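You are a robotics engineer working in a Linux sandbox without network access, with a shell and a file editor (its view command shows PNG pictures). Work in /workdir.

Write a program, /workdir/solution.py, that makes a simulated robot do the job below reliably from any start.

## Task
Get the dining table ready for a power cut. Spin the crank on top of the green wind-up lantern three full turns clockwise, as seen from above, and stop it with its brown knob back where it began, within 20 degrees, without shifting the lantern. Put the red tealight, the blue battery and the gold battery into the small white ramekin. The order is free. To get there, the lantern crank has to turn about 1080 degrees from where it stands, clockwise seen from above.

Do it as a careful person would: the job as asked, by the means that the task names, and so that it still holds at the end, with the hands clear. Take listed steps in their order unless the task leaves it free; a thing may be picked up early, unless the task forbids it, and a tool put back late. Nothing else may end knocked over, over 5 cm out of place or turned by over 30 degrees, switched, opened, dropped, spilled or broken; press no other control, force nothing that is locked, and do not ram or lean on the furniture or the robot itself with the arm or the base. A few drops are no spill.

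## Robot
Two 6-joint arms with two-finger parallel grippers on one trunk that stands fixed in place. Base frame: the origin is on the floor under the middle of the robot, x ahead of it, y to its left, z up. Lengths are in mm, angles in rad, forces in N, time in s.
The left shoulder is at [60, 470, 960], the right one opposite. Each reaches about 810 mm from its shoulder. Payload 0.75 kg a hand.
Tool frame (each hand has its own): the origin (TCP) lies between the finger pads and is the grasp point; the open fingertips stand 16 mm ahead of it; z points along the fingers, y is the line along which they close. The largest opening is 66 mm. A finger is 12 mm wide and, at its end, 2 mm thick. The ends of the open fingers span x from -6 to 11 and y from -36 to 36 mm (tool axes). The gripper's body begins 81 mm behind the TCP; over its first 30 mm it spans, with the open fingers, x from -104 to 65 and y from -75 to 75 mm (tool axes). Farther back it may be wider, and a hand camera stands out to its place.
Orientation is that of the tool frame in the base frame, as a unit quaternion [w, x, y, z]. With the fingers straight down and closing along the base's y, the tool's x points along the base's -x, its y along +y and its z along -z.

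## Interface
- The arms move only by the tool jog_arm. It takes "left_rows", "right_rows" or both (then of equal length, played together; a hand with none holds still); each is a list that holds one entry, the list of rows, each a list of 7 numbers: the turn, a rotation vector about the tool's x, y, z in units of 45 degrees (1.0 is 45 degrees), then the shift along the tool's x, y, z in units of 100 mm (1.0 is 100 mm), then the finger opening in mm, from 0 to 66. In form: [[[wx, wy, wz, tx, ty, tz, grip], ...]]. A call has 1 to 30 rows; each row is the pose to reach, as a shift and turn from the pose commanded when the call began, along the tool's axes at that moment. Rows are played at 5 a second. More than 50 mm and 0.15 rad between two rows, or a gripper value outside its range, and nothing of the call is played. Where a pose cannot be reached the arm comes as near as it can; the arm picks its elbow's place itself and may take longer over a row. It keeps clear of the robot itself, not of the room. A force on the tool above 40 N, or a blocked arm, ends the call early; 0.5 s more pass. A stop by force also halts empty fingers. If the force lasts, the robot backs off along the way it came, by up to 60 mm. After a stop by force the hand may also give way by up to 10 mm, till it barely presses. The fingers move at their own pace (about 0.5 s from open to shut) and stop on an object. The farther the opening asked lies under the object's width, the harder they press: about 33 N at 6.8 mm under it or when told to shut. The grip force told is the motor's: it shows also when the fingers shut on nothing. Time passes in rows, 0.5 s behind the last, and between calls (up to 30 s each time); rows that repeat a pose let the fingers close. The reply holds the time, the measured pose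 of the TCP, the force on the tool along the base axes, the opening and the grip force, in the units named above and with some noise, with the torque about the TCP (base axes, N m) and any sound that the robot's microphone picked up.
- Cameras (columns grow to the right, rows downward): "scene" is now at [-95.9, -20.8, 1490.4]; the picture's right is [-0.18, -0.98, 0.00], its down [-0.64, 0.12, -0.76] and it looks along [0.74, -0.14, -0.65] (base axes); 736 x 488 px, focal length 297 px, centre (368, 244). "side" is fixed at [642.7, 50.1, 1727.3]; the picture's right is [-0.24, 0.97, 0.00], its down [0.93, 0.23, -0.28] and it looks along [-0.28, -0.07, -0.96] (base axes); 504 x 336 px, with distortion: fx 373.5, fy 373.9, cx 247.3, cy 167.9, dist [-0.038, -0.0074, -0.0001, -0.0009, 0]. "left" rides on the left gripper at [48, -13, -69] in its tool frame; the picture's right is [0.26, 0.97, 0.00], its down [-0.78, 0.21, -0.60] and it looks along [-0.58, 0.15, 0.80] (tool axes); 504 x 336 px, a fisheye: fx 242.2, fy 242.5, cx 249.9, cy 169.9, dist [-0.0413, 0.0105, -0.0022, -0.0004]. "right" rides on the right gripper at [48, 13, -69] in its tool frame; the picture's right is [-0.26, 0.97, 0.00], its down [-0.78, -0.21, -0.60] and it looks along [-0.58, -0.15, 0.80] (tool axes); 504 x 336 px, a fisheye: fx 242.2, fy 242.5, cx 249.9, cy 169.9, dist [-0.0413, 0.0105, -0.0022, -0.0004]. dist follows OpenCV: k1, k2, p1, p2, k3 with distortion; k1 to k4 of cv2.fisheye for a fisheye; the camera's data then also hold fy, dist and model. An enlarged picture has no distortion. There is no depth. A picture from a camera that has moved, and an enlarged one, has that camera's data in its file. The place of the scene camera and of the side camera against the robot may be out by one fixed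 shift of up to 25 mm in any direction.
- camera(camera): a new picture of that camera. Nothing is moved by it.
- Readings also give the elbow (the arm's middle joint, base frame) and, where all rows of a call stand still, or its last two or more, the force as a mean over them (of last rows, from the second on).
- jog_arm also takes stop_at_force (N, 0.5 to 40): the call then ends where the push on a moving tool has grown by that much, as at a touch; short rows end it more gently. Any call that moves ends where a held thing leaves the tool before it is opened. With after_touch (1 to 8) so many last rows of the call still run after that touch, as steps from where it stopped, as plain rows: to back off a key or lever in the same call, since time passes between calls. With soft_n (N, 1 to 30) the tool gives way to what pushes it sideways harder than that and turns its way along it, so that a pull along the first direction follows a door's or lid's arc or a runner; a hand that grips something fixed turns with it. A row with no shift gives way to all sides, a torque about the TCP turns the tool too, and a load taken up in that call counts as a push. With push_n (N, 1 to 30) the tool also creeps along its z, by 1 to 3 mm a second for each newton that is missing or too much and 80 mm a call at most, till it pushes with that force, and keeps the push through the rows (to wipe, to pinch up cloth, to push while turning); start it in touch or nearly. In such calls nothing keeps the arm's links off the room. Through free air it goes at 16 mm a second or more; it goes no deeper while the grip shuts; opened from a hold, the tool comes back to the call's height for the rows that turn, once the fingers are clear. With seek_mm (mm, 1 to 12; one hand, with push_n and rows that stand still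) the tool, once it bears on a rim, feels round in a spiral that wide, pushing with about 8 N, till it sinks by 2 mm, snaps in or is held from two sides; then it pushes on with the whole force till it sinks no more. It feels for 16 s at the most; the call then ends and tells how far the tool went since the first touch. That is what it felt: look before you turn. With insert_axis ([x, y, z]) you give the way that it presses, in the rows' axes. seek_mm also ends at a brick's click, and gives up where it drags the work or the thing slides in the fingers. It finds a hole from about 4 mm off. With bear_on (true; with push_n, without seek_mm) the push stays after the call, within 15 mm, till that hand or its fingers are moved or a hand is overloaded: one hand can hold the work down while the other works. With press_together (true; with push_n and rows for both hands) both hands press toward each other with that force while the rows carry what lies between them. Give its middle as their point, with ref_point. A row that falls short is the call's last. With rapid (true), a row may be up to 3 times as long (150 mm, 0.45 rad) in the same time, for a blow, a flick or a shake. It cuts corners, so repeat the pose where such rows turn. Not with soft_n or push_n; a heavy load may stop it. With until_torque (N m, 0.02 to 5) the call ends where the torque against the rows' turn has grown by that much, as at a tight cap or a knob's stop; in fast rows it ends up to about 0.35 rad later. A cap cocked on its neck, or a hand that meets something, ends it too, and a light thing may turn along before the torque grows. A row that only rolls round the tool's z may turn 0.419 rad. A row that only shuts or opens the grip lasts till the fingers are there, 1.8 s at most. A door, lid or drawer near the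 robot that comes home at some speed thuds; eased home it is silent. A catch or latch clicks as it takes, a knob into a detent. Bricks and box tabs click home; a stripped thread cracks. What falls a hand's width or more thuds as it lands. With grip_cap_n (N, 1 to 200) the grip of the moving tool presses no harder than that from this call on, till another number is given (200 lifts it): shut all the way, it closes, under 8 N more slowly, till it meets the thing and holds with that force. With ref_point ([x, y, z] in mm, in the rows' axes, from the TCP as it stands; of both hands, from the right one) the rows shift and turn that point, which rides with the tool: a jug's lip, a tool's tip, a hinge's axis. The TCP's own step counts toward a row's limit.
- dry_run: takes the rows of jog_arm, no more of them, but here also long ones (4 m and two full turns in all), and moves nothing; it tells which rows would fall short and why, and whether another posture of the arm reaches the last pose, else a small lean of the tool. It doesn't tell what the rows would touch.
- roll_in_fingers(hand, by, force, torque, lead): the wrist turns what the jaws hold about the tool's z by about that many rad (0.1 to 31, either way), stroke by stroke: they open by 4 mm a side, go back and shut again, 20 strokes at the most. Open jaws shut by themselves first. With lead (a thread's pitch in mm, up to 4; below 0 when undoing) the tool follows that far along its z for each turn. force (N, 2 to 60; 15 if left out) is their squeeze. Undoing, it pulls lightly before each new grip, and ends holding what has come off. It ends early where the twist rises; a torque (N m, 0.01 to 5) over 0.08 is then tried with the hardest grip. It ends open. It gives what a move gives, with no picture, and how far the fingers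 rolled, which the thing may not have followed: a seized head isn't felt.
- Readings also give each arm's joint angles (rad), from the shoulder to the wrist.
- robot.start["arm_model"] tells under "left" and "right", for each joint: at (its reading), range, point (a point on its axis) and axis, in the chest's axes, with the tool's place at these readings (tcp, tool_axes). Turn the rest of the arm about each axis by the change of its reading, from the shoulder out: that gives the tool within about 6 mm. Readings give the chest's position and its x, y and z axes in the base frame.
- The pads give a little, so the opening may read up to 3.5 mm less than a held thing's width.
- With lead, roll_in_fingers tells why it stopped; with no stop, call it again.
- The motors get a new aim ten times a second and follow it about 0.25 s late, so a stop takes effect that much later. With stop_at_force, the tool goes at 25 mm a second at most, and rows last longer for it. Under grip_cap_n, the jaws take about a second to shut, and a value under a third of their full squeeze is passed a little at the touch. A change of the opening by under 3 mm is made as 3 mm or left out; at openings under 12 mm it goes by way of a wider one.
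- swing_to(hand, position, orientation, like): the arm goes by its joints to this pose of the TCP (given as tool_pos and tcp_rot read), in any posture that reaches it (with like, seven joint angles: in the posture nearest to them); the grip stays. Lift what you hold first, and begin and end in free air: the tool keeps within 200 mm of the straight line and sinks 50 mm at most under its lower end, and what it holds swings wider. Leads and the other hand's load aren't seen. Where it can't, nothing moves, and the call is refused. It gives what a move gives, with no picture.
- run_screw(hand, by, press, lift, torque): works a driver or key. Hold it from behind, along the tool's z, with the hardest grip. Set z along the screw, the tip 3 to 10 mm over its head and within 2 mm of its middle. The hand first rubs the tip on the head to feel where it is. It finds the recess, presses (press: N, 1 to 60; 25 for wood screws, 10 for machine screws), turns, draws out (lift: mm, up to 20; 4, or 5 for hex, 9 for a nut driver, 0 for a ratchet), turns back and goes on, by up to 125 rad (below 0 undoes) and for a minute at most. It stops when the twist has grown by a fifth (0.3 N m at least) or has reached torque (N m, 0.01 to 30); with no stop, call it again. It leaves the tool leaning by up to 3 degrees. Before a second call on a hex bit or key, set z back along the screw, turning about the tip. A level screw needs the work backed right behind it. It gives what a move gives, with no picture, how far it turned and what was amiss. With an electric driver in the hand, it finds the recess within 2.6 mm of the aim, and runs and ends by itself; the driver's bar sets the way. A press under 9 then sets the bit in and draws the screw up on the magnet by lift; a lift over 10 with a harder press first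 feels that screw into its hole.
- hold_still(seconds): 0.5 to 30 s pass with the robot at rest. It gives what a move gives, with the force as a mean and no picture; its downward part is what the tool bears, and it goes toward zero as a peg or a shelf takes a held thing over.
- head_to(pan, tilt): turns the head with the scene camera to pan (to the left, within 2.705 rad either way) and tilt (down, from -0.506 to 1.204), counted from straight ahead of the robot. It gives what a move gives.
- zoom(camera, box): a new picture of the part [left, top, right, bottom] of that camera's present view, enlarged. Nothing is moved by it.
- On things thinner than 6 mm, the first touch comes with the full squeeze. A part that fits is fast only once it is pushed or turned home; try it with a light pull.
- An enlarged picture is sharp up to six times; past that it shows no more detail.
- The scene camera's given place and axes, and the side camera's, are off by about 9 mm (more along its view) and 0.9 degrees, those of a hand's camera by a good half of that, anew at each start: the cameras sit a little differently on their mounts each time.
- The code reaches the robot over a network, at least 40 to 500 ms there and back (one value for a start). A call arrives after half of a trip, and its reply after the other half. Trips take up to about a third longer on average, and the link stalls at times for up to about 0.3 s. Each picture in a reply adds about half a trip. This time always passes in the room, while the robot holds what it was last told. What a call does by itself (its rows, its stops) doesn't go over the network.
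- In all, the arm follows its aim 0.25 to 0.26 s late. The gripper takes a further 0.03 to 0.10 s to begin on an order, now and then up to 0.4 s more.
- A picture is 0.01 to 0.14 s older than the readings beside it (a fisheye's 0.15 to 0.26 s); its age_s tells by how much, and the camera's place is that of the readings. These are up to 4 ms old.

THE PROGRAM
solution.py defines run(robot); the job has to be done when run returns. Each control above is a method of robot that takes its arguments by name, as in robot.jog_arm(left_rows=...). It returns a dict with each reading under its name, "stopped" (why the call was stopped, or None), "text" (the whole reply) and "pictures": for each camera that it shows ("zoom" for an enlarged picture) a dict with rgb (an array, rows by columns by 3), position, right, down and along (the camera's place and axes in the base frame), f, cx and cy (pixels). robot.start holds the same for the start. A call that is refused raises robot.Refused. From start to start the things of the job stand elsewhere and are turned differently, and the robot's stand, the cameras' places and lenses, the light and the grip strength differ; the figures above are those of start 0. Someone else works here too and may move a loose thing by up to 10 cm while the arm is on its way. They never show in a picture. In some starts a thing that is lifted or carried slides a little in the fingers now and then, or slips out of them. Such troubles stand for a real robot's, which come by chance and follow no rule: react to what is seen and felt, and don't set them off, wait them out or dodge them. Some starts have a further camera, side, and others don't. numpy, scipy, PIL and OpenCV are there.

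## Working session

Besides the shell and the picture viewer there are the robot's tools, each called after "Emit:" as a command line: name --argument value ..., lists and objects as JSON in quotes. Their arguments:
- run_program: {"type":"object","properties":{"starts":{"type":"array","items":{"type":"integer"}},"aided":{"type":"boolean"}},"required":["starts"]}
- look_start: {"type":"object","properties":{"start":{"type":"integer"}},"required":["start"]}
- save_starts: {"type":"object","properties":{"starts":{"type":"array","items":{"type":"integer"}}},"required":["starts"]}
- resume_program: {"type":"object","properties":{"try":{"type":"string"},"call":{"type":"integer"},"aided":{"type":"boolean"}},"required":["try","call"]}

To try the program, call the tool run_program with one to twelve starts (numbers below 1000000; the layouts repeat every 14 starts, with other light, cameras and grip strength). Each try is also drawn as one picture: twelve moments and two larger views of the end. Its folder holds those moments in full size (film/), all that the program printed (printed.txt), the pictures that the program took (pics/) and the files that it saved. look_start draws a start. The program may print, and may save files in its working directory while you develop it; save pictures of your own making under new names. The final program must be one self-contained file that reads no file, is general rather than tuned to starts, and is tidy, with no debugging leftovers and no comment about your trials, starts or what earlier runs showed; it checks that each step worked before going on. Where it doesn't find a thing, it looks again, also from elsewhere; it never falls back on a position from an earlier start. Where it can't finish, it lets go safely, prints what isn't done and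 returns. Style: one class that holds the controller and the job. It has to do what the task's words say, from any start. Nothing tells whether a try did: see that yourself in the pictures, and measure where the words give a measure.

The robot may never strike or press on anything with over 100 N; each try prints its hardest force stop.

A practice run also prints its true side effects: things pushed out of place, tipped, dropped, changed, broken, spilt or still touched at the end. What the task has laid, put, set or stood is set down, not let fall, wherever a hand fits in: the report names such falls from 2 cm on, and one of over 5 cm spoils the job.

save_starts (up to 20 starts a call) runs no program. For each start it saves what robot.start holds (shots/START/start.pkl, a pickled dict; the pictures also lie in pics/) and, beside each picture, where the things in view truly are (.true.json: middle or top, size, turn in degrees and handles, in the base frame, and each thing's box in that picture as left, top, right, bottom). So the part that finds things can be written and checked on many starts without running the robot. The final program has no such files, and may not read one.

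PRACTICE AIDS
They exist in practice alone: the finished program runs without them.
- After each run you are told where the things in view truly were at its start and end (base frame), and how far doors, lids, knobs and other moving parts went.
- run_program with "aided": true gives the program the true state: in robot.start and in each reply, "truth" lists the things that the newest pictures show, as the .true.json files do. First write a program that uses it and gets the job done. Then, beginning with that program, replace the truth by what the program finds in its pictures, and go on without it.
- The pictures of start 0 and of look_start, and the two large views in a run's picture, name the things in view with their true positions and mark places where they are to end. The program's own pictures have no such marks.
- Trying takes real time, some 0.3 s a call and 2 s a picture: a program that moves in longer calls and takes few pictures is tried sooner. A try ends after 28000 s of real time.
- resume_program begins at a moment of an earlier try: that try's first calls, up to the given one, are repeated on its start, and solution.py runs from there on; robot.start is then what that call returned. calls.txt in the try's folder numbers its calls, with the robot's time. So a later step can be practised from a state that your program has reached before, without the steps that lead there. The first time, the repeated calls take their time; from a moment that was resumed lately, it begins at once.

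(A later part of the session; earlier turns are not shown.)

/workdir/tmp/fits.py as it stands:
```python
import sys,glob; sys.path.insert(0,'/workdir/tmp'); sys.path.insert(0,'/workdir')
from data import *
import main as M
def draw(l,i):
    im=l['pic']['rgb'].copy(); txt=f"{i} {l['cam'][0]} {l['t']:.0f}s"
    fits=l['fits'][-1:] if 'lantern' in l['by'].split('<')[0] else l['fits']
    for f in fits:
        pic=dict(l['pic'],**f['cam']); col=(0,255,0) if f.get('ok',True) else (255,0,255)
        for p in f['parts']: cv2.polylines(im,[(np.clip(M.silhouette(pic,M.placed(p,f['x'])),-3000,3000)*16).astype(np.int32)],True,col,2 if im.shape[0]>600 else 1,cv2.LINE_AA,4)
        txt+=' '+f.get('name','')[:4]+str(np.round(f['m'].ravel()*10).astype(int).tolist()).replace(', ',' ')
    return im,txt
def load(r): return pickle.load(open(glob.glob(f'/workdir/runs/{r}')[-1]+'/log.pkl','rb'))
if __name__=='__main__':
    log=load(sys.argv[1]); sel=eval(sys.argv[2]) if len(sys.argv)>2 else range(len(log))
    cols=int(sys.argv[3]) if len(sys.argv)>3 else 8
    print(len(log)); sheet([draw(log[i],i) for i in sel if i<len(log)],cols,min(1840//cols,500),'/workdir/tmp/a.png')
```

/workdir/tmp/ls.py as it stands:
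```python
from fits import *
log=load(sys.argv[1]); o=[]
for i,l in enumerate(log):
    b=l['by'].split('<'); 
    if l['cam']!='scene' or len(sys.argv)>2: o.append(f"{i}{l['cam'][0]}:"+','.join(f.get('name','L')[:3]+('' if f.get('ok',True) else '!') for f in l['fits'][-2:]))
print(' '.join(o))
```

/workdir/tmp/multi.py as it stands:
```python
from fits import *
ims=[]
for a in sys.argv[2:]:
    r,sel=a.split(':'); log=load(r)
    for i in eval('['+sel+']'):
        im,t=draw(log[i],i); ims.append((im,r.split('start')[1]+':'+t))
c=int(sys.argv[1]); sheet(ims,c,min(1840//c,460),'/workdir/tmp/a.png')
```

Emit:
run_program --starts '[147,148,149,150,151,152,153,154,155,156,157,158]' --aided false

```text
start 147: the program ran to its end; ended at 376 s after 210 calls; force stops 0; side effects: none; picture: runs/038_start147/film.png
truly, at the start (base frame, mm): lantern crank middle [551.0, -1.0, 944.0], turned to 0.0 degrees (shut 0.0, open 360.0); tealight middle [581.0, 153.0, 767.0], turned -126.0 degrees; ramekin top [403.0, 21.0, 764.0], turned -135.0 degrees; rechargeable battery middle [465.0, -129.0, 767.0], turned 102.0 degrees; rechargeable battery middle [444.0, 84.0, 767.0], turned -29.0 degrees; ramekin middle [403.0, 21.0, 783.0], turned -135.0 degrees; wind-up lantern middle [573.0, 21.0, 835.0], turned -135.0 degrees
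truly, at the end (base frame, mm): lantern crank middle [550.0, 0.0, 944.0], turned to 1082.1 degrees (shut 0.0, open 360.0); tealight middle [410.0, 19.0, 785.0], turned 178.0 degrees; ramekin top [407.0, 19.0, 764.0], turned -133.0 degrees; rechargeable battery middle [419.0, 24.0, 771.0], turned 126.0 degrees; rechargeable battery middle [400.0, 13.0, 771.0], turned -55.0 degrees
truly, parts that move: lantern crank turns from 0 (shut) to 360 (open) degrees: 0 at the start, 0 to 1082.1 on the way, 1082.1 at the end; salt mill top turns from 0 (shut) to 360 (open) degrees: 0 at the start, 0 to 0 on the way, 0 at the end; wallet flap turns from 0 (shut) to 175 (open) degrees: -0 at the start, -0 to -0 on the way, -0 at the end
Done.

start 148: the program ran to its end; ended at 351 s after 207 calls; force stops 0; side effects: none; picture: runs/038_start148/film.png
truly, at the start (base frame, mm): lantern crank middle [551.0, -71.0, 944.0], turned to 0.0 degrees (shut 0.0, open 360.0); tealight middle [525.0, 94.0, 767.0], turned -131.0 degrees; ramekin top [403.0, -49.0, 764.0], turned -135.0 degrees; rechargeable battery middle [622.0, -249.0, 767.0], turned -149.0 degrees; rechargeable battery middle [459.0, 104.0, 767.0], turned -152.0 degrees; ramekin middle [403.0, -49.0, 783.0], turned -135.0 degrees; wind-up lantern middle [573.0, -49.0, 835.0], turned -135.0 degrees; tealight middle [665.0, -170.0, 767.0], turned -135.0 degrees
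truly, at the end (base frame, mm): lantern crank middle [550.0, -71.0, 944.0], turned to 1081.9 degrees (shut 0.0, open 360.0); tealight middle [407.0, -55.0, 785.0], turned -161.0 degrees; ramekin top [403.0, -49.0, 764.0], turned -135.0 degrees; rechargeable battery middle [403.0, -48.0, 771.0], turned -141.0 degrees; rechargeable battery middle [411.0, -59.0, 771.0], turned -141.0 degrees
truly, parts that move: lantern crank turns from 0 (shut) to 360 (open) degrees: 0 at the start, 0 to 1081.9 on the way, 1081.9 at the end; lunch bag flap turns from 0 (shut) to 140 (open) degrees: -0 at the start, -0 to -0 on the way, -0 at the end; wallet flap turns from 0 (shut) to 175 (open) degrees: -0 at the start, -0 to -0 on the way, -0 at the end; lunch bag strap turns from 0 (shut) to 90 (open) degrees: -8 at the start, -8 to -8 on the way, -8 at the end; salt mill top turns from 0 (shut) to 360 (open) degrees: 0 at the start, 0 to 0 on the way, 0 at the end
Done.

start 149: the program ran to its end; ended at 328 s after 207 calls; force stops 0; side effects: none; picture: runs/038_start149/film.png
truly, at the start (base frame, mm): lantern crank middle [586.0, 35.0, 944.0], turned to 0.0 degrees (shut 0.0, open 360.0); tealight middle [595.0, 235.0, 767.0], turned 70.0 degrees; ramekin top [438.0, 57.0, 764.0], turned -135.0 degrees; rechargeable battery middle [514.0, -66.0, 767.0], turned 175.0 degrees; rechargeable battery middle [487.0, 168.0, 767.0], turned -156.0 degrees; ramekin middle [438.0, 57.0, 783.0], turned -135.0 degrees; wind-up lantern middle [608.0, 57.0, 835.0], turned -135.0 degrees
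truly, at the end (base frame, mm): lantern crank middle [585.0, 35.0, 944.0], turned to 1080.9 degrees (shut 0.0, open 360.0); tealight middle [434.0, 62.0, 785.0], turned 58.0 degrees; ramekin top [438.0, 56.0, 764.0], turned -135.0 degrees; rechargeable battery middle [431.0, 70.0, 771.0], turned -147.0 degrees; rechargeable battery middle [442.0, 54.0, 771.0], turned -137.0 degrees
truly, parts that move: lantern crank turns from 0 (shut) to 360 (open) degrees: 0 at the start, 0 to 1080.9 on the way, 1080.9 at the end; salt mill top turns from 0 (shut) to 360 (open) degrees: 0 at the start, 0 to 0 on the way, 0 at the end; wallet flap turns from 0 (shut) to 175 (open) degrees: -0 at the start, -0 to -0 on the way, -0 at the end
Done.

start 150: the program ran to its end; ended at 336 s after 203 calls; force stops 0; side effects: none; picture: runs/038_start150/film.png
truly, at the start (base frame, mm): lantern crank middle [586.0, -107.0, 944.0], turned to 0.0 degrees (shut 0.0, open 360.0); tealight middle [609.0, 131.0, 767.0], turned 51.0 degrees; ramekin top [438.0, -85.0, 764.0], turned -135.0 degrees; rechargeable battery middle [552.0, -204.0, 767.0], turned 35.0 degrees; rechargeable battery middle [457.0, 27.0, 767.0], turned 115.0 degrees; ramekin middle [438.0, -85.0, 783.0], turned -135.0 degrees; wind-up lantern middle [608.0, -85.0, 835.0], turned -135.0 degrees
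truly, at the end (base frame, mm): lantern crank middle [589.0, -110.0, 944.0], turned to 1072.5 degrees (shut 0.0, open 360.0); tealight middle [434.0, -83.0, 785.0], turned 31.0 degrees; ramekin top [438.0, -85.0, 764.0], turned -135.0 degrees; rechargeable battery middle [424.0, -79.0, 771.0], turned 69.0 degrees; rechargeable battery middle [441.0, -91.0, 771.0], turned 72.0 degrees
truly, parts that move: lantern crank turns from 0 (shut) to 360 (open) degrees: 0 at the start, 0 to 1072.5 on the way, 1072.5 at the end; lunch bag flap turns from 0 (shut) to 140 (open) degrees: -0 at the start, -0 to -0 on the way, -0 at the end; salt mill top turns from 0 (shut) to 360 (open) degrees: 0 at the start, 0 to 0 on the way, 0 at the end; wallet flap turns from 0 (shut) to 175 (open) degrees: -0 at the start, -0 to -0 on the way, -0 at the end
Done.

start 151: the program ran to its end; ended at 365 s after 201 calls; force stops 0; side effects: none; picture: runs/038_start151/film.png
truly, at the start (base frame, mm): lantern crank middle [586.0, -36.0, 944.0], turned to 0.0 degrees (shut 0.0, open 360.0); tealight middle [537.0, 152.0, 767.0], turned 61.0 degrees; ramekin top [438.0, -14.0, 764.0], turned -135.0 degrees; rechargeable battery middle [540.0, -173.0, 767.0], turned 108.0 degrees; rechargeable battery middle [554.0, 87.0, 767.0], turned -161.0 degrees; ramekin middle [438.0, -14.0, 783.0], turned -135.0 degrees; wind-up lantern middle [608.0, -14.0, 835.0], turned -135.0 degrees
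truly, at the end (base frame, mm): lantern crank middle [588.0, -39.0, 944.0], turned to 1074.4 degrees (shut 0.0, open 360.0); tealight middle [436.0, -19.0, 785.0], turned 41.0 degrees; ramekin top [438.0, -14.0, 764.0], turned -135.0 degrees; rechargeable battery middle [445.0, -12.0, 771.0], turned 130.0 degrees; rechargeable battery middle [426.0, -25.0, 771.0], turned 132.0 degrees
truly, parts that move: lantern crank turns from 0 (shut) to 360 (open) degrees: 0 at the start, 0 to 1074.4 on the way, 1074.4 at the end; salt mill top turns from 0 (shut) to 360 (open) degrees: 0 at the start, 0 to 0 on the way, 0 at the end; wallet flap turns from 0 (shut) to 175 (open) degrees: -0 at the start, -0 to -0 on the way, -0 at the end
Done.

start 152: the program ran to its end; ended at 389 s after 224 calls; force stops 0; side effects: none; picture: runs/038_start152/film.png
truly, at the start (base frame, mm): lantern crank middle [586.0, -107.0, 944.0], turned to 0.0 degrees (shut 0.0, open 360.0); tealight middle [549.0, 120.0, 767.0], turned 123.0 degrees; ramekin top [438.0, -85.0, 764.0], turned -135.0 degrees; rechargeable battery middle [619.0, -195.0, 767.0], turned 44.0 degrees; rechargeable battery middle [515.0, -11.0, 767.0], turned -44.0 degrees; ramekin middle [438.0, -85.0, 783.0], turned -135.0 degrees; wind-up lantern middle [608.0, -85.0, 835.0], turned -135.0 degrees
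truly, at the end (base frame, mm): lantern crank middle [585.0, -106.0, 944.0], turned to 1082.2 degrees (shut 0.0, open 360.0); tealight middle [443.0, -91.0, 785.0], turned 122.0 degrees; ramekin top [439.0, -85.0, 764.0], turned -135.0 degrees; rechargeable battery middle [428.0, -88.0, 771.0], turned 109.0 degrees; rechargeable battery middle [454.0, -81.0, 771.0], turned -76.0 degrees
truly, parts that move: lantern crank turns from 0 (shut) to 360 (open) degrees: 0 at the start, 0 to 1082.2 on the way, 1082.2 at the end; lunch bag flap turns from 0 (shut) to 140 (open) degrees: -0 at the start, -0 to -0 on the way, -0 at the end; wallet flap turns from 0 (shut) to 175 (open) degrees: -0 at the start, -0 to -0 on the way, -0 at the end; salt mill top turns from 0 (shut) to 360 (open) degrees: 0 at the start, 0 to 0 on the way, 0 at the end
Trouble: the blue battery isn't where it was
Done.

start 153: the program ran to its end; ended at 428 s after 246 calls; force stops 0; side effects: none; picture: runs/038_start153/film.png
truly, at the start (base frame, mm): lantern crank middle [586.0, -36.0, 944.0], turned to 0.0 degrees (shut 0.0, open 360.0); tealight middle [679.0, 204.0, 767.0], turned -90.0 degrees; ramekin top [438.0, -14.0, 764.0], turned -135.0 degrees; rechargeable battery middle [574.0, -218.0, 767.0], turned -80.0 degrees; rechargeable battery middle [453.0, 95.0, 767.0], turned -69.0 degrees; ramekin middle [438.0, -14.0, 783.0], turned -135.0 degrees; wind-up lantern middle [608.0, -14.0, 835.0], turned -135.0 degrees
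truly, at the end (base frame, mm): lantern crank middle [586.0, -36.0, 944.0], turned to 1079.6 degrees (shut 0.0, open 360.0); tealight middle [439.0, -14.0, 785.0], turned -93.0 degrees; ramekin top [438.0, -14.0, 764.0], turned -135.0 degrees; rechargeable battery middle [433.0, -9.0, 771.0], turned -115.0 degrees; rechargeable battery middle [452.0, -19.0, 771.0], turned -106.0 degrees
truly, parts that move: lantern crank turns from 0 (shut) to 360 (open) degrees: 0 at the start, 0 to 1079.6 on the way, 1079.6 at the end; salt mill top turns from 0 (shut) to 360 (open) degrees: 0 at the start, 0 to 0 on the way, 0 at the end; wallet flap turns from 0 (shut) to 175 (open) degrees: -0 at the start, -0 to -0 on the way, -0 at the end
Trouble: the right arm stopped: stopped in row 6 (right hand): the held thing left the tool; the commanded pose is now the measured one
Done.

start 154: the program ran to its end; ended at 447 s after 228 calls; force stops 0; side effects: none; picture: runs/038_start154/film.png
truly, at the start (base frame, mm): lantern crank middle [586.0, -107.0, 944.0], turned to 0.0 degrees (shut 0.0, open 360.0); tealight middle [647.0, 199.0, 767.0], turned 102.0 degrees; ramekin top [438.0, -85.0, 764.0], turned -135.0 degrees; rechargeable battery middle [531.0, -230.0, 767.0], turned 134.0 degrees; rechargeable battery middle [555.0, 154.0, 767.0], turned 115.0 degrees; ramekin middle [438.0, -85.0, 783.0], turned -135.0 degrees; wind-up lantern middle [608.0, -85.0, 835.0], turned -135.0 degrees
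truly, at the end (base frame, mm): lantern crank middle [588.0, -109.0, 944.0], turned to 1074.5 degrees (shut 0.0, open 360.0); tealight middle [438.0, -87.0, 785.0], turned 79.0 degrees; ramekin top [438.0, -84.0, 764.0], turned -135.0 degrees; rechargeable battery middle [445.0, -80.0, 771.0], turned 139.0 degrees; rechargeable battery middle [432.0, -96.0, 771.0], turned 139.0 degrees
truly, parts that move: lantern crank turns from 0 (shut) to 360 (open) degrees: 0 at the start, 0 to 1074.5 on the way, 1074.5 at the end; salt mill top turns from 0 (shut) to 360 (open) degrees: 0 at the start, 0 to 0 on the way, 0 at the end; wallet flap turns from 0 (shut) to 175 (open) degrees: -0 at the start, -0 to -0 on the way, -0 at the end
Trouble: the blue battery isn't where it was
Done.

start 155: the program ran to its end; ended at 356 s after 203 calls; force stops 0; side effects: none; picture: runs/038_start155/film.png
truly, at the start (base frame, mm): lantern crank middle [586.0, -36.0, 944.0], turned to 0.0 degrees (shut 0.0, open 360.0); tealight middle [648.0, 117.0, 767.0], turned 156.0 degrees; ramekin top [438.0, -14.0, 764.0], turned -135.0 degrees; rechargeable battery middle [534.0, -118.0, 767.0], turned -74.0 degrees; rechargeable battery middle [424.0, 67.0, 767.0], turned 54.0 degrees; ramekin middle [438.0, -14.0, 783.0], turned -135.0 degrees; wind-up lantern middle [608.0, -14.0, 835.0], turned -135.0 degrees
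truly, at the end (base frame, mm): lantern crank middle [585.0, -35.0, 944.0], turned to 1082.7 degrees (shut 0.0, open 360.0); tealight middle [436.0, -12.0, 785.0], turned 126.0 degrees; ramekin top [438.0, -14.0, 764.0], turned -135.0 degrees; rechargeable battery middle [429.0, -10.0, 771.0], turned -108.0 degrees; rechargeable battery middle [451.0, -15.0, 771.0], turned 71.0 degrees
truly, parts that move: lantern crank turns from 0 (shut) to 360 (open) degrees: 0 at the start, 0 to 1082.7 on the way, 1082.7 at the end; salt mill top turns from 0 (shut) to 360 (open) degrees: 0 at the start, 0 to 0 on the way, 0 at the end; wallet flap turns from 0 (shut) to 175 (open) degrees: -0 at the start, -0 to -0 on the way, -0 at the end
Done.

start 156: the program ran to its end; ended at 371 s after 240 calls; force stops 0; side effects: none; picture: runs/038_start156/film.png
truly, at the start (base frame, mm): lantern crank middle [586.0, -36.0, 944.0], turned to 0.0 degrees (shut 0.0, open 360.0); tealight middle [650.0, 275.0, 767.0], turned 149.0 degrees; ramekin top [438.0, -14.0, 764.0], turned -135.0 degrees; rechargeable battery middle [617.0, -240.0, 767.0], turned 154.0 degrees; rechargeable battery middle [545.0, 81.0, 767.0], turned -158.0 degrees; ramekin middle [438.0, -14.0, 783.0], turned -135.0 degrees; wind-up lantern middle [608.0, -14.0, 835.0], turned -135.0 degrees
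truly, at the end (base frame, mm): lantern crank middle [585.0, -35.0, 944.0], turned to 1083.1 degrees (shut 0.0, open 360.0); tealight middle [437.0, -16.0, 785.0], turned 111.0 degrees; ramekin top [438.0, -14.0, 764.0], turned -135.0 degrees; rechargeable battery middle [438.0, -5.0, 771.0], turned -170.0 degrees; rechargeable battery middle [440.0, -27.0, 771.0], turned -162.0 degrees
truly, parts that move: lantern crank turns from 0 (shut) to 360 (open) degrees: 0 at the start, 0 to 1083.1 on the way, 1083.1 at the end; wallet flap turns from 0 (shut) to 175 (open) degrees: -0 at the start, -0 to -0 on the way, -0 at the end; lunch bag flap turns from 0 (shut) to 140 (open) degrees: -0 at the start, -0 to -0 on the way, -0 at the end; salt mill top turns from 0 (shut) to 360 (open) degrees: 0 at the start, 0 to 0 on the way, 0 at the end
Trouble: the right arm stopped: stopped in row 4 (right hand): the held thing left the tool; the commanded pose is now the measured one
Done.

start 157: the program ran to its end; ended at 436 s after 220 calls; force stops 0; side effects: none; picture: runs/038_start157/film.png
truly, at the start (base frame, mm): lantern crank middle [551.0, -71.0, 944.0], turned to 0.0 degrees (shut 0.0, open 360.0); tealight middle [533.0, 188.0, 767.0], turned -39.0 degrees; ramekin top [403.0, -49.0, 764.0], turned -135.0 degrees; rechargeable battery middle [482.0, -207.0, 767.0], turned 14.0 degrees; rechargeable battery middle [433.0, 61.0, 767.0], turned 142.0 degrees; ramekin middle [403.0, -49.0, 783.0], turned -135.0 degrees; wind-up lantern middle [573.0, -49.0, 835.0], turned -135.0 degrees
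truly, at the end (base frame, mm): lantern crank middle [553.0, -74.0, 944.0], turned to 1073.6 degrees (shut 0.0, open 360.0); tealight middle [403.0, -50.0, 785.0], turned -92.0 degrees; ramekin top [404.0, -50.0, 764.0], turned -136.0 degrees; rechargeable battery middle [394.0, -53.0, 771.0], turned 103.0 degrees; rechargeable battery middle [417.0, -50.0, 771.0], turned 109.0 degrees
truly, parts that move: lantern crank turns from 0 (shut) to 360 (open) degrees: 0 at the start, 0 to 1073.6 on the way, 1073.6 at the end; wallet flap turns from 0 (shut) to 175 (open) degrees: -0 at the start, -0 to -0 on the way, -0 at the end; salt mill top turns from 0 (shut) to 360 (open) degrees: 0 at the start, 0 to 0 on the way, 0 at the end
Trouble: the red tealight isn't where it was
Done.

start 158: the program ran to its end; ended at 342 s after 216 calls; force stops 0; side effects: none; picture: runs/038_start158/film.png
truly, at the start (base frame, mm): lantern crank middle [622.0, -1.0, 944.0], turned to 0.0 degrees (shut 0.0, open 360.0); tealight middle [552.0, 134.0, 767.0], turned 58.0 degrees; ramekin top [474.0, 21.0, 764.0], turned -135.0 degrees; rechargeable battery middle [538.0, -98.0, 767.0], turned -96.0 degrees; rechargeable battery middle [595.0, 263.0, 767.0], turned 80.0 degrees; ramekin middle [474.0, 21.0, 783.0], turned -135.0 degrees; wind-up lantern middle [643.0, 21.0, 835.0], turned -135.0 degrees
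truly, at the end (base frame, mm): lantern crank middle [622.0, -2.0, 944.0], turned to 1074.1 degrees (shut 0.0, open 360.0); tealight middle [475.0, 20.0, 785.0], turned 8.0 degrees; ramekin top [474.0, 21.0, 764.0], turned -135.0 degrees; rechargeable battery middle [484.0, 21.0, 771.0], turned -90.0 degrees; rechargeable battery middle [470.0, 20.0, 771.0], turned 90.0 degrees
truly, parts that move: lantern crank turns from 0 (shut) to 360 (open) degrees: 0 at the start, 0 to 1074.1 on the way, 1074.1 at the end; salt mill top turns from 0 (shut) to 360 (open) degrees: 0 at the start, 0 to 0 on the way, 0 at the end; wallet flap turns from 0 (shut) to 175 (open) degrees: -0 at the start, -0 to -0 on the way, -0 at the end
Trouble: the gold battery isn't where it was
Done.
```

Emit:
run_program --starts '[1001,2002,3004,4007,5011,6016,7022,8029,9037,10046,11056,12067]' --aided false

```text
start 1001: the program ran to its end; ended at 404 s after 209 calls; force stops 0; side effects: none; picture: runs/039_start1001/film.png
truly, at the start (base frame, mm): lantern crank middle [551.0, -1.0, 944.0], turned to 0.0 degrees (shut 0.0, open 360.0); tealight middle [581.0, 153.0, 767.0], turned -126.0 degrees; ramekin top [403.0, 21.0, 764.0], turned -135.0 degrees; rechargeable battery middle [465.0, -129.0, 767.0], turned 102.0 degrees; rechargeable battery middle [444.0, 83.0, 767.0], turned -29.0 degrees; ramekin middle [403.0, 21.0, 783.0], turned -135.0 degrees; wind-up lantern middle [573.0, 21.0, 835.0], turned -135.0 degrees
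truly, at the end (base frame, mm): lantern crank middle [551.0, -1.0, 944.0], turned to 1077.4 degrees (shut 0.0, open 360.0); tealight middle [397.0, 22.0, 785.0], turned -177.0 degrees; ramekin top [400.0, 18.0, 764.0], turned -135.0 degrees; rechargeable battery middle [410.0, 31.0, 771.0], turned 145.0 degrees; rechargeable battery middle [395.0, 15.0, 771.0], turned -46.0 degrees
truly, parts that move: lantern crank turns from 0 (shut) to 360 (open) degrees: 0 at the start, 0 to 1077.4 on the way, 1077.4 at the end; salt mill top turns from 0 (shut) to 360 (open) degrees: 0 at the start, 0 to 0 on the way, 0 at the end; lunch bag flap turns from 0 (shut) to 140 (open) degrees: -0 at the start, -0 to -0 on the way, -0 at the end; wallet flap turns from 0 (shut) to 175 (open) degrees: -0 at the start, -0 to -0 on the way, -0 at the end
Done.

start 2002: the program ran to its end; ended at 377 s after 238 calls; force stops 0; side effects: none; picture: runs/039_start2002/film.png
truly, at the start (base frame, mm): lantern crank middle [586.0, -107.0, 944.0], turned to 0.0 degrees (shut 0.0, open 360.0); tealight middle [647.0, 199.0, 767.0], turned 102.0 degrees; ramekin top [438.0, -85.0, 764.0], turned -135.0 degrees; rechargeable battery middle [531.0, -230.0, 767.0], turned 134.0 degrees; rechargeable battery middle [555.0, 153.0, 767.0], turned 115.0 degrees; ramekin middle [438.0, -85.0, 783.0], turned -135.0 degrees; wind-up lantern middle [608.0, -85.0, 835.0], turned -135.0 degrees
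truly, at the end (base frame, mm): lantern crank middle [588.0, -109.0, 944.0], turned to 1075.0 degrees (shut 0.0, open 360.0); tealight middle [435.0, -79.0, 785.0], turned 82.0 degrees; ramekin top [438.0, -85.0, 764.0], turned -135.0 degrees; rechargeable battery middle [425.0, -81.0, 771.0], turned 82.0 degrees; rechargeable battery middle [443.0, -86.0, 771.0], turned 79.0 degrees
truly, parts that move: lantern crank turns from 0 (shut) to 360 (open) degrees: 0 at the start, 0 to 1075 on the way, 1075 at the end; lunch bag flap turns from 0 (shut) to 140 (open) degrees: -0 at the start, -0 to -0 on the way, -0 at the end; salt mill top turns from 0 (shut) to 360 (open) degrees: 0 at the start, 0 to 0 on the way, 0 at the end; wallet flap turns from 0 (shut) to 175 (open) degrees: -0 at the start, -0 to -0 on the way, -0 at the end
Trouble: the right arm stopped: stopped in row 7 (right hand): the held thing left the tool; the commanded pose is now the measured one
Done.

start 3004: the program ran to its end; ended at 376 s after 219 calls; force stops 0; side effects: none; picture: runs/039_start3004/film.png
truly, at the start (base frame, mm): lantern crank middle [551.0, -71.0, 944.0], turned to 0.0 degrees (shut 0.0, open 360.0); tealight middle [525.0, 94.0, 767.0], turned -131.0 degrees; ramekin top [403.0, -49.0, 764.0], turned -135.0 degrees; rechargeable battery middle [622.0, -249.0, 767.0], turned -149.0 degrees; rechargeable battery middle [459.0, 104.0, 767.0], turned -152.0 degrees; ramekin middle [403.0, -49.0, 783.0], turned -135.0 degrees; wind-up lantern middle [573.0, -49.0, 835.0], turned -135.0 degrees
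truly, at the end (base frame, mm): lantern crank middle [552.0, -73.0, 944.0], turned to 1076.3 degrees (shut 0.0, open 360.0); tealight middle [409.0, -53.0, 785.0], turned -162.0 degrees; ramekin top [404.0, -49.0, 764.0], turned -135.0 degrees; rechargeable battery middle [397.0, -47.0, 771.0], turned -94.0 degrees; rechargeable battery middle [419.0, -53.0, 771.0], turned -105.0 degrees
truly, parts that move: lantern crank turns from 0 (shut) to 360 (open) degrees: 0 at the start, 0 to 1076.3 on the way, 1076.3 at the end; wallet flap turns from 0 (shut) to 175 (open) degrees: -0 at the start, -0 to -0 on the way, -0 at the end; lunch bag flap turns from 0 (shut) to 140 (open) degrees: -0 at the start, -0 to -0 on the way, -0 at the end; lunch bag strap turns from 0 (shut) to 90 (open) degrees: -8 at the start, -8 to -8 on the way, -8 at the end; salt mill top turns from 0 (shut) to 360 (open) degrees: 0 at the start, 0 to 0 on the way, 0 at the end
Trouble: the gold battery isn't where it was
Done.

start 4007: the program ran to its end; ended at 332 s after 215 calls; force stops 0; side effects: none; picture: runs/039_start4007/film.png
truly, at the start (base frame, mm): lantern crank middle [551.0, -71.0, 944.0], turned to 0.0 degrees (shut 0.0, open 360.0); tealight middle [533.0, 188.0, 767.0], turned -39.0 degrees; ramekin top [403.0, -49.0, 764.0], turned -135.0 degrees; rechargeable battery middle [482.0, -207.0, 767.0], turned 14.0 degrees; rechargeable battery middle [433.0, 61.0, 767.0], turned 142.0 degrees; ramekin middle [403.0, -49.0, 783.0], turned -135.0 degrees; wind-up lantern middle [573.0, -49.0, 835.0], turned -135.0 degrees
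truly, at the end (base frame, mm): lantern crank middle [554.0, -75.0, 944.0], turned to 1072.2 degrees (shut 0.0, open 360.0); tealight middle [408.0, -55.0, 785.0], turned -52.0 degrees; ramekin top [404.0, -50.0, 764.0], turned -135.0 degrees; rechargeable battery middle [398.0, -47.0, 771.0], turned 56.0 degrees; rechargeable battery middle [418.0, -58.0, 771.0], turned 61.0 degrees
truly, parts that move: lantern crank turns from 0 (shut) to 360 (open) degrees: 0 at the start, 0 to 1072.2 on the way, 1072.2 at the end; salt mill top turns from 0 (shut) to 360 (open) degrees: 0 at the start, 0 to 0 on the way, 0 at the end; lunch bag flap turns from 0 (shut) to 140 (open) degrees: -0 at the start, -0 to -0 on the way, -0 at the end; wallet flap turns from 0 (shut) to 175 (open) degrees: -0 at the start, -0 to -0 on the way, -0 at the end
Done.

start 5011: the program ran to its end; ended at 460 s after 271 calls; force stops 0; side effects: none; picture: runs/039_start5011/film.png
truly, at the start (base frame, mm): lantern crank middle [586.0, -36.0, 944.0], turned to 0.0 degrees (shut 0.0, open 360.0); tealight middle [679.0, 204.0, 767.0], turned -90.0 degrees; ramekin top [438.0, -14.0, 764.0], turned -135.0 degrees; rechargeable battery middle [574.0, -218.0, 767.0], turned -80.0 degrees; rechargeable battery middle [453.0, 96.0, 767.0], turned -69.0 degrees; ramekin middle [438.0, -14.0, 783.0], turned -135.0 degrees; wind-up lantern middle [608.0, -14.0, 835.0], turned -135.0 degrees
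truly, at the end (base frame, mm): lantern crank middle [586.0, -36.0, 944.0], turned to 0.0 degrees (shut 0.0, open 360.0); tealight middle [439.0, -16.0, 785.0], turned -121.0 degrees; ramekin top [438.0, -14.0, 764.0], turned -135.0 degrees; rechargeable battery middle [434.0, -13.0, 771.0], turned -119.0 degrees; rechargeable battery middle [450.0, -23.0, 771.0], turned -121.0 degrees
truly, parts that move: lantern crank turns from 0 (shut) to 360 (open) degrees: 0 at the start, 0 to 0 on the way, 0 at the end; salt mill top turns from 0 (shut) to 360 (open) degrees: 0 at the start, 0 to 0 on the way, 0 at the end; wallet flap turns from 0 (shut) to 175 (open) degrees: -0 at the start, -0 to -0 on the way, -0 at the end
Trouble: the right hand doesn't see the lantern
Trouble: the right hand doesn't see the lantern
Trouble: the right hand doesn't see the lantern
Trouble: the right hand doesn't see the lantern
Trouble: the right hand doesn't see the lantern
Trouble: the right hand doesn't see the lantern
Trouble: the right hand doesn't see the lantern
Trouble: the right hand doesn't see the lantern
Not done: the crank doesn't stand at three full turns

start 6016: the program ran to its end; ended at 400 s after 267 calls; force stops 0; side effects: none; picture: runs/039_start6016/film.png
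truly, at the start (base frame, mm): lantern crank middle [586.0, -107.0, 944.0], turned to 0.0 degrees (shut 0.0, open 360.0); tealight middle [609.0, 131.0, 767.0], turned 51.0 degrees; ramekin top [438.0, -85.0, 764.0], turned -135.0 degrees; rechargeable battery middle [552.0, -204.0, 767.0], turned 35.0 degrees; rechargeable battery middle [457.0, 27.0, 767.0], turned 115.0 degrees; ramekin middle [438.0, -85.0, 783.0], turned -135.0 degrees; wind-up lantern middle [608.0, -85.0, 835.0], turned -135.0 degrees
truly, at the end (base frame, mm): lantern crank middle [589.0, -109.0, 944.0], turned to 1073.3 degrees (shut 0.0, open 360.0); tealight middle [445.0, -91.0, 785.0], turned 27.0 degrees; ramekin top [439.0, -85.0, 764.0], turned -135.0 degrees; rechargeable battery middle [453.0, -94.0, 771.0], turned 58.0 degrees; rechargeable battery middle [436.0, -86.0, 771.0], turned 59.0 degrees; ramekin middle [439.0, -85.0, 783.0], turned -135.0 degrees
truly, parts that move: lantern crank turns from 0 (shut) to 360 (open) degrees: 0 at the start, 0 to 1073.3 on the way, 1073.3 at the end; salt mill top turns from 0 (shut) to 360 (open) degrees: 0 at the start, 0 to 0 on the way, 0 at the end; wallet flap turns from 0 (shut) to 175 (open) degrees: -0 at the start, -0 to -0 on the way, -0 at the end
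Trouble: the right hand doesn't see the ramekin
Trouble: the blue battery isn't where it was
Done.

start 7022: the program ran to its end; ended at 697 s after 480 calls; force stops 0; side effects: none; picture: runs/039_start7022/film.png
truly, at the start (base frame, mm): lantern crank middle [551.0, -71.0, 944.0], turned to 0.0 degrees (shut 0.0, open 360.0); tealight middle [525.0, 94.0, 767.0], turned -131.0 degrees; ramekin top [403.0, -49.0, 764.0], turned -135.0 degrees; rechargeable battery middle [622.0, -249.0, 767.0], turned -149.0 degrees; rechargeable battery middle [459.0, 104.0, 767.0], turned -152.0 degrees; ramekin middle [403.0, -49.0, 783.0], turned -135.0 degrees; wind-up lantern middle [573.0, -49.0, 835.0], turned -135.0 degrees
truly, at the end (base frame, mm): lantern crank middle [551.0, -71.0, 944.0], turned to 1080.4 degrees (shut 0.0, open 360.0); tealight middle [406.0, -55.0, 785.0], turned -160.0 degrees; ramekin top [404.0, -50.0, 764.0], turned -135.0 degrees; rechargeable battery middle [401.0, -43.0, 771.0], turned -144.0 degrees; rechargeable battery middle [412.0, -64.0, 771.0], turned -150.0 degrees
truly, parts that move: lantern crank turns from 0 (shut) to 360 (open) degrees: 0 at the start, 0 to 1080.4 on the way, 1080.4 at the end; lunch bag flap turns from 0 (shut) to 140 (open) degrees: -0 at the start, -0 to -0 on the way, -0 at the end; wallet flap turns from 0 (shut) to 175 (open) degrees: -0 at the start, -0 to -0 on the way, -0 at the end; salt mill top turns from 0 (shut) to 360 (open) degrees: 0 at the start, 0 to 0 on the way, 0 at the end; lunch bag strap turns from 0 (shut) to 90 (open) degrees: -8 at the start, -8 to -8 on the way, -8 at the end
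Trouble: the gold battery isn't where it was
Trouble: the gold battery isn't where it was
Trouble: the gold battery isn't where it was
Trouble: the gold battery isn't seen
Trouble: the gold battery isn't where it was
Trouble: the gold battery isn't where it was
Trouble: the gold battery isn't seen
Trouble: the gold battery isn't seen
Not done: the gold battery isn't seen in the ramekin

start 8029: the program ran to its end; ended at 347 s after 200 calls; force stops 0; side effects: none; picture: runs/039_start8029/film.png
truly, at the start (base frame, mm): lantern crank middle [551.0, -1.0, 944.0], turned to 0.0 degrees (shut 0.0, open 360.0); tealight middle [581.0, 153.0, 767.0], turned -126.0 degrees; ramekin top [403.0, 21.0, 764.0], turned -135.0 degrees; rechargeable battery middle [465.0, -129.0, 767.0], turned 102.0 degrees; rechargeable battery middle [444.0, 83.0, 767.0], turned -29.0 degrees; ramekin middle [403.0, 21.0, 783.0], turned -135.0 degrees; wind-up lantern middle [573.0, 21.0, 835.0], turned -135.0 degrees
truly, at the end (base frame, mm): lantern crank middle [551.0, -1.0, 944.0], turned to 1077.9 degrees (shut 0.0, open 360.0); tealight middle [402.0, 23.0, 785.0], turned -165.0 degrees; ramekin top [402.0, 21.0, 764.0], turned -136.0 degrees; rechargeable battery middle [417.0, 26.0, 771.0], turned 108.0 degrees; rechargeable battery middle [392.0, 19.0, 771.0], turned -75.0 degrees
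truly, parts that move: lantern crank turns from 0 (shut) to 360 (open) degrees: 0 at the start, 0 to 1077.9 on the way, 1077.9 at the end; salt mill top turns from 0 (shut) to 360 (open) degrees: 0 at the start, 0 to 0 on the way, 0 at the end; wallet flap turns from 0 (shut) to 175 (open) degrees: -0 at the start, -0 to -0 on the way, -0 at the end
Done.

start 9037: the program ran to its end; ended at 365 s after 217 calls; force stops 0; side effects: none; picture: runs/039_start9037/film.png
truly, at the start (base frame, mm): lantern crank middle [551.0, -1.0, 944.0], turned to 0.0 degrees (shut 0.0, open 360.0); tealight middle [581.0, 153.0, 767.0], turned -126.0 degrees; ramekin top [403.0, 21.0, 764.0], turned -135.0 degrees; rechargeable battery middle [465.0, -129.0, 767.0], turned 102.0 degrees; rechargeable battery middle [444.0, 84.0, 767.0], turned -29.0 degrees; ramekin middle [403.0, 21.0, 783.0], turned -135.0 degrees; wind-up lantern middle [573.0, 21.0, 835.0], turned -135.0 degrees
truly, at the end (base frame, mm): lantern crank middle [551.0, -1.0, 944.0], turned to 1077.7 degrees (shut 0.0, open 360.0); tealight middle [400.0, 25.0, 785.0], turned -148.0 degrees; ramekin top [401.0, 22.0, 764.0], turned -135.0 degrees; rechargeable battery middle [412.0, 24.0, 771.0], turned 125.0 degrees; rechargeable battery middle [390.0, 20.0, 771.0], turned -57.0 degrees
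truly, parts that move: lantern crank turns from 0 (shut) to 360 (open) degrees: 0 at the start, 0 to 1077.7 on the way, 1077.7 at the end; salt mill top turns from 0 (shut) to 360 (open) degrees: 0 at the start, 0 to 0 on the way, 0 at the end; wallet flap turns from 0 (shut) to 175 (open) degrees: -0 at the start, -0 to -0 on the way, -0 at the end
Trouble: the blue battery isn't where it was
Done.

start 10046: the program ran to its end; ended at 345 s after 222 calls; force stops 0; side effects: none; picture: runs/039_start10046/film.png
truly, at the start (base frame, mm): lantern crank middle [551.0, -71.0, 944.0], turned to 0.0 degrees (shut 0.0, open 360.0); tealight middle [525.0, 94.0, 767.0], turned -131.0 degrees; ramekin top [403.0, -49.0, 764.0], turned -135.0 degrees; rechargeable battery middle [622.0, -249.0, 767.0], turned -149.0 degrees; rechargeable battery middle [459.0, 104.0, 767.0], turned -152.0 degrees; ramekin middle [403.0, -49.0, 783.0], turned -135.0 degrees; wind-up lantern middle [573.0, -49.0, 835.0], turned -135.0 degrees; tealight middle [665.0, -170.0, 767.0], turned -135.0 degrees
truly, at the end (base frame, mm): lantern crank middle [550.0, -71.0, 944.0], turned to 1080.8 degrees (shut 0.0, open 360.0); tealight middle [405.0, -54.0, 785.0], turned -152.0 degrees; ramekin top [403.0, -49.0, 764.0], turned -135.0 degrees; rechargeable battery middle [402.0, -41.0, 771.0], turned -158.0 degrees; rechargeable battery middle [407.0, -61.0, 771.0], turned -160.0 degrees
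truly, parts that move: lantern crank turns from 0 (shut) to 360 (open) degrees: 0 at the start, 0 to 1080.8 on the way, 1080.8 at the end; lunch bag flap turns from 0 (shut) to 140 (open) degrees: -0 at the start, -0 to -0 on the way, -0 at the end; wallet flap turns from 0 (shut) to 175 (open) degrees: -0 at the start, -0 to -0 on the way, -0 at the end; salt mill top turns from 0 (shut) to 360 (open) degrees: 0 at the start, 0 to 0 on the way, 0 at the end
Trouble: the red tealight isn't where it was
Done.

start 11056: the program ran to its end; ended at 336 s after 206 calls; force stops 0; side effects: none; picture: runs/039_start11056/film.png
truly, at the start (base frame, mm): lantern crank middle [586.0, -107.0, 944.0], turned to 0.0 degrees (shut 0.0, open 360.0); tealight middle [609.0, 131.0, 767.0], turned 51.0 degrees; ramekin top [438.0, -85.0, 764.0], turned -135.0 degrees; rechargeable battery middle [552.0, -204.0, 767.0], turned 35.0 degrees; rechargeable battery middle [457.0, 27.0, 767.0], turned 115.0 degrees; ramekin middle [438.0, -85.0, 783.0], turned -135.0 degrees; wind-up lantern middle [608.0, -85.0, 835.0], turned -135.0 degrees
truly, at the end (base frame, mm): lantern crank middle [586.0, -107.0, 944.0], turned to 1080.5 degrees (shut 0.0, open 360.0); tealight middle [440.0, -92.0, 785.0], turned 39.0 degrees; ramekin top [439.0, -88.0, 764.0], turned -132.0 degrees; rechargeable battery middle [446.0, -94.0, 771.0], turned 73.0 degrees; rechargeable battery middle [428.0, -87.0, 771.0], turned 70.0 degrees; ramekin middle [439.0, -88.0, 783.0], turned -132.0 degrees
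truly, parts that move: lantern crank turns from 0 (shut) to 360 (open) degrees: 0 at the start, 0 to 1080.5 on the way, 1080.5 at the end; lunch bag flap turns from 0 (shut) to 140 (open) degrees: -0 at the start, -0 to -0 on the way, -0 at the end; salt mill top turns from 0 (shut) to 360 (open) degrees: 0 at the start, 0 to 0 on the way, 0 at the end; wallet flap turns from 0 (shut) to 175 (open) degrees: -0 at the start, -0 to -0 on the way, -0 at the end
Done.

start 12067: the program ran to its end; ended at 518 s after 374 calls; force stops 0; side effects: none; picture: runs/039_start12067/film.png
truly, at the start (base frame, mm): lantern crank middle [586.0, -36.0, 944.0], turned to 0.0 degrees (shut 0.0, open 360.0); tealight middle [679.0, 204.0, 767.0], turned -90.0 degrees; ramekin top [438.0, -14.0, 764.0], turned -135.0 degrees; rechargeable battery middle [574.0, -218.0, 767.0], turned -80.0 degrees; rechargeable battery middle [453.0, 95.0, 767.0], turned -69.0 degrees; ramekin middle [438.0, -14.0, 783.0], turned -135.0 degrees; wind-up lantern middle [608.0, -14.0, 835.0], turned -135.0 degrees
truly, at the end (base frame, mm): lantern crank middle [588.0, -38.0, 944.0], turned to 1075.1 degrees (shut 0.0, open 360.0); tealight middle [445.0, -15.0, 785.0], turned -95.0 degrees; ramekin top [438.0, -14.0, 764.0], turned -135.0 degrees; rechargeable battery middle [434.0, -8.0, 771.0], turned -120.0 degrees; rechargeable battery middle [450.0, -21.0, 771.0], turned -118.0 degrees
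truly, parts that move: lantern crank turns from 0 (shut) to 360 (open) degrees: 0 at the start, 0 to 1075.1 on the way, 1075.1 at the end; salt mill top turns from 0 (shut) to 360 (open) degrees: 0 at the start, 0 to 0 on the way, 0 at the end; wallet flap turns from 0 (shut) to 175 (open) degrees: -0 at the start, -0 to -0 on the way, -0 at the end
Trouble: the left hand finds no grasp on the gold battery
Trouble: the left hand finds no grasp on the gold battery
Trouble: the left hand finds no grasp on the gold battery
Trouble: the left hand finds no grasp on the gold battery
Trouble: the left hand finds no grasp on the gold battery
Trouble: the left hand finds no grasp on the gold battery
Trouble: the left hand finds no grasp on the gold battery
Trouble: the left hand finds no grasp on the gold battery
Not done: the gold battery isn't seen in the ramekin
```

```bash
cd /workdir/tmp; for s in 5011 7022 12067 6016; do echo == $s; cat ../runs/039_start$s/notes.txt; python3 ls.py 039_start$s all; done
```

```text
== 5011
table [761,759,763]
gold l n2 [-10,0] td-0 F[15,-11,10] w13 rel [8,-7,5] [-14,14] in [9,-8,0,-123]
blue r n2 [-5,0] td1 F[18,10,8] w13 rel [-6,2,6] [-10,7] in [11,-8,0,-120] [-6,2,0,241]
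red  l n2 [-30,0] td2 F[-17,6,6] w37 rel [3,-5,24] [-20,0] in [11,-8,0,-120] [-6,2,0,241] [-2,1,21,28]
0s:L,L 1s: 2s:L 3s:blu 4s:gol 5s:red 6l: 7l: 8l:L,L 9l:L 10r: 11r: 12r:L,L 13r:L 14s: 15s:L 16s:blu 17s:gol 18s:red 19s: 20s:L 21s:blu 22s:gol 23s:red 24l:gol 25l:gol 26l:L 27l:gol 28l:L 29l:gol 30l:L 31l:gol 32l:L 33l:gol 34s: 35s:L 36s:blu 37s:red 38r:blu 39r:blu 40r:L 41r:blu 42r:L 43r:gol 44r:blu 45s: 46s:L 47s:red 48l:red 49l:red 50l:L 51l:red 52l:L 53l:gol! 54l:blu! 55l:red 56s:L,L 57r:L,L 58s:L,L 59r:L,L 60s:L,L 61r:L,L 62s:L,L 63r:L,L 64s:L,L 65r:L,L 66s:L,L 67r:L,L 68s:L,L 69r:L,L 70s:L,L 71r:L,L 72s: 73s:L
== 7022
table [760,759,761]
gold l n2 [-10,0] td-1 F[-7,8,8] w12 rel [6,-8,4] [-5,-14] in [8,-9,0,202]
blue r n2 [-10,0] td-0 F[28,12,-6] w13 rel [-3,5,9] [-5,0] in [5,-16,0,564] [-3,6,0,210]
red  l n2 [-10,0] td-1 F[5,-6,10] w36 rel [3,-6,19] [-20,0] in [5,-16,0,564] [-4,7,0,576] [0,-3,21,36]
-0 99 291 458 650 818 1010 1073 (1082)
in [-4,7,0,576] [-1,-9,21,37]
in [-4,7,0,576] [-1,-7,21,38]
in [-4,7,0,576] [-1,-8,21,38]
in [-4,7,0,576] [0,-7,21,38]
in [-4,7,0,576] [-2,-8,21,39]
in [-4,7,0,576] [-1,-7,21,39]
in [-4,7,0,576] [-1,-9,21,39]
in [-4,7,0,576] [-2,-9,21,39]
0s:L,L 1s: 2s:L 3s:blu 4s:gol 5s:red 6l: 7l: 8l:L,L 9l:L 10r: 11r: 12r:L,L 13r:L 14s: 15s:L 16s:blu 17s:gol 18s:red 19s: 20s:L 21s:blu 22s:gol 23s:red 24l:gol 25l:gol 26l:L 27l:gol 28l:L 29l:gol 30s: 31s:L 32s:blu 33s:gol!,gol! 34s:red 35r:blu 36r:blu 37r:L 38r:blu 39r:L 40r:gol 41r:blu 42s: 43s:L 44s:gol!,gol! 45s:red 46l:red 47l:red 48l:L 49l:red 50l:L 51l:gol! 52l:blu 53l:red 54s:L,L 55r:L,L 56r:L,L 57r:L,L 58r:L,L 59r:L,L 60r:L,L 61r:L,L 62r:L,L 63r:L,L 64r:L,L 65r:L,L 66s: 67s:L 68s:gol!,gol 69s: 70s:L 71s:gol!,gol 72r:L 73r:blu! 74r:red 75r:gol! 76l:gol!,gol! 77s: 78s:L 79s:gol!,gol! 80s: 81s:L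 82s:gol!,gol 83r:L 84r:blu! 85r:red 86r:gol! 87l:gol!,gol! 88s: 89s:L 90s:gol!,gol 91s: 92s:L 93s:gol 94r:L 95r:blu! 96r:red 97r:gol! 98l:gol!,gol! 99s: 100s:L 101s:gol 102s: 103s:L 104s:gol!,gol! 105r:L 106r:blu! 107r:red 108r:gol! 109r: 110l: 111l: 112l: 113r: 114r: 115r: 116s: 117s:L 118s:gol 119s: 120s:L 121s:gol 122r:L 123r:blu! 124r:red 125r:gol! 126l:gol! 127s: 128s:L 129s:gol 130s: 131s:L 132s:gol 133r:L 134r:blu! 135r:red 136r:gol! 137l:gol! 138s: 139s:L 140s:gol!,gol 141s: 142s:L 143s:gol!,gol! 144r:L 145r:blu! 146r:red 147r:gol! 148r: 149r: 150l: 151l: 152l: 153r: 154r: 155r:gol!,gol! 156s: 157s:L 158s:gol 159s: 160s:L 161s:gol!,gol! 162r:L 163r:blu! 164r:red 165r:gol! 166r: 167r: 168l: 169l: 170l: 171r: 172r:
== 12067
table [761,759,763]
gold l n2 [-10,0] td-0 F[-5,3,8] w13 rel [9,-6,7] [-14,14] in [9,-8,0,-118]
blue r n2 [-5,0] td0 F[5,1,11] w13 rel [-6,6,6] [-10,7] in [10,-9,0,-119] [-5,6,0,239]
red  l n2 [-35,0] td2 F[3,-1,6] w36 rel [7,-3,22] [-20,0] in [10,-9,0,-119] [-5,6,0,598] [4,1,21,63]
0 118 279 477 641 832 999 (1077)
in [-5,6,0,598] [4,-2,21,64]
in [-5,6,0,598] [4,-2,21,65]
in [-5,6,0,598] [5,-2,21,66]
in [-5,6,0,598] [5,-2,21,67]
in [-5,6,0,598] [4,-2,21,67]
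in [-5,6,0,598] [4,-2,21,67]
in [-5,6,0,598] [3,-3,21,68]
in [-5,6,0,598] [4,-2,21,70]
0s:L,L 1s: 2s:L 3s:blu 4s:gol 5s:red 6l: 7l: 8l:L,L 9l:L 10r: 11r: 12r:L,L 13r:L 14s: 15s:L 16s:blu 17s:gol 18s:red 19s: 20s:L 21s:blu 22s:gol 23s:red 24l:gol 25l:gol 26l:L 27l:gol 28l:L 29l:gol 30s: 31s:L 32s:blu 33s:red 34r:blu 35r:blu 36r:L 37r:blu 38r:L 39r:gol 40r:blu 41s: 42s:L 43s:red 44l:red 45l:red 46l:L 47l:red 48l:L 49l:gol! 50l:blu 51l:red 52s:L,L 53r:L,L 54r:L,L 55r:L,L 56r:L,L 57r:L,L 58r:L,L 59r:L,L 60r:L,L 61r:L,L 62r:L,L 63s: 64s:L 65s:gol 66s: 67s:L 68s:gol 69r:L 70r:blu!,blu! 71r:red 72r:gol! 73s: 74s:L 75s:gol 76s: 77s:L 78s:gol 79r:L 80r:blu!,blu! 81r:red 82r:gol! 83s: 84s:L 85s:gol 86s: 87s:L 88s:gol 89r:L 90r:blu!,blu! 91r:red 92r:gol! 93s: 94s:L 95s:gol 96s: 97s:L 98s:gol 99r:L 100r:blu!,blu! 101r:red 102r:gol! 103s: 104s:L 105s:gol 106s: 107s:L 108s:gol 109r:L 110r:blu!,blu! 111r:red 112r:gol! 113s: 114s:L 115s:gol 116s: 117s:L 118s:gol 119r:L 120r:blu!,blu! 121r:red 122r:gol! 123s: 124s:L 125s:gol 126s: 127s:L 128s:gol 129r:L 130r:blu!,blu! 131r:red 132r:gol! 133s: 134s:L 135s:gol 136s: 137s:L 138s:gol 139r:L 140r:blu!,blu! 141r:red 142r:gol!
== 6016
table [762,760,763]
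blue r n2 [10,-4] td-2 F[12,6,9] w12 rel [122,-121,-5] [10,-4] in
in
blue r n2 [-20,0] td-0 F[-14,-8,6] w12 rel [10,-6,6] [-10,-14] in [14,-8,0,418]
gold r n2 [-5,-12] td1 F[-14,-18,7] w13 rel [-2,3,6] [-5,0] in [14,-8,0,780] [-3,-1,0,419]
red  l n2 [-25,0] td-2 F[-2,-1,8] w36 rel [6,-6,28] [-30,0] in [14,-8,0,780] [-4,0,0,777] [-3,4,28,58]
-0 106 291 468 651 828 1008 (1075)
0s:L,L 1s: 2s:L 3s:blu 4s:gol 5s:red 6l: 7l: 8l:L,L 9l:L 10r: 11r: 12r:L,L 13r:L 14s: 15s:L 16s:blu 17s:gol 18s:red 19s: 20s:L 21s:blu 22s:gol 23s:red 24r:blu 25r:blu 26r:L 27s: 28s:L 29s:blu 30s:gol 31s:red 32r:L 33r:blu! 34r:blu 35r:blu! 36s: 37s:L 38s:blu 39s:gol 40s:red 41r:L 42r:blu! 43r:blu 44r:blu 45r:L 46r:blu 47r:L 48r:blu 49s: 50s:L 51s:gol 52s:red 53r:gol 54r:gol 55r:L 56r:gol 57r:L 58r:blu 59r:gol 60s: 61s:L 62s:red 63l:red 64l:red 65l:L 66l:red 67l:L 68l:blu! 69l:gol 70l:red 71s:L,L 72r:L,L 73r:L,L 74r:L,L 75r:L,L 76r:L,L 77r:L,L 78r:L,L 79r:L,L 80r:L,L 81r:L,L 82s: 83s:L
```

```bash
cd /workdir/tmp; python3 multi.py 4 039_start5011:56,57,59 039_start12067:65 039_start7022:66,68,71,76 039_start6016:25,26,27,32
```

```text
(no output)
```

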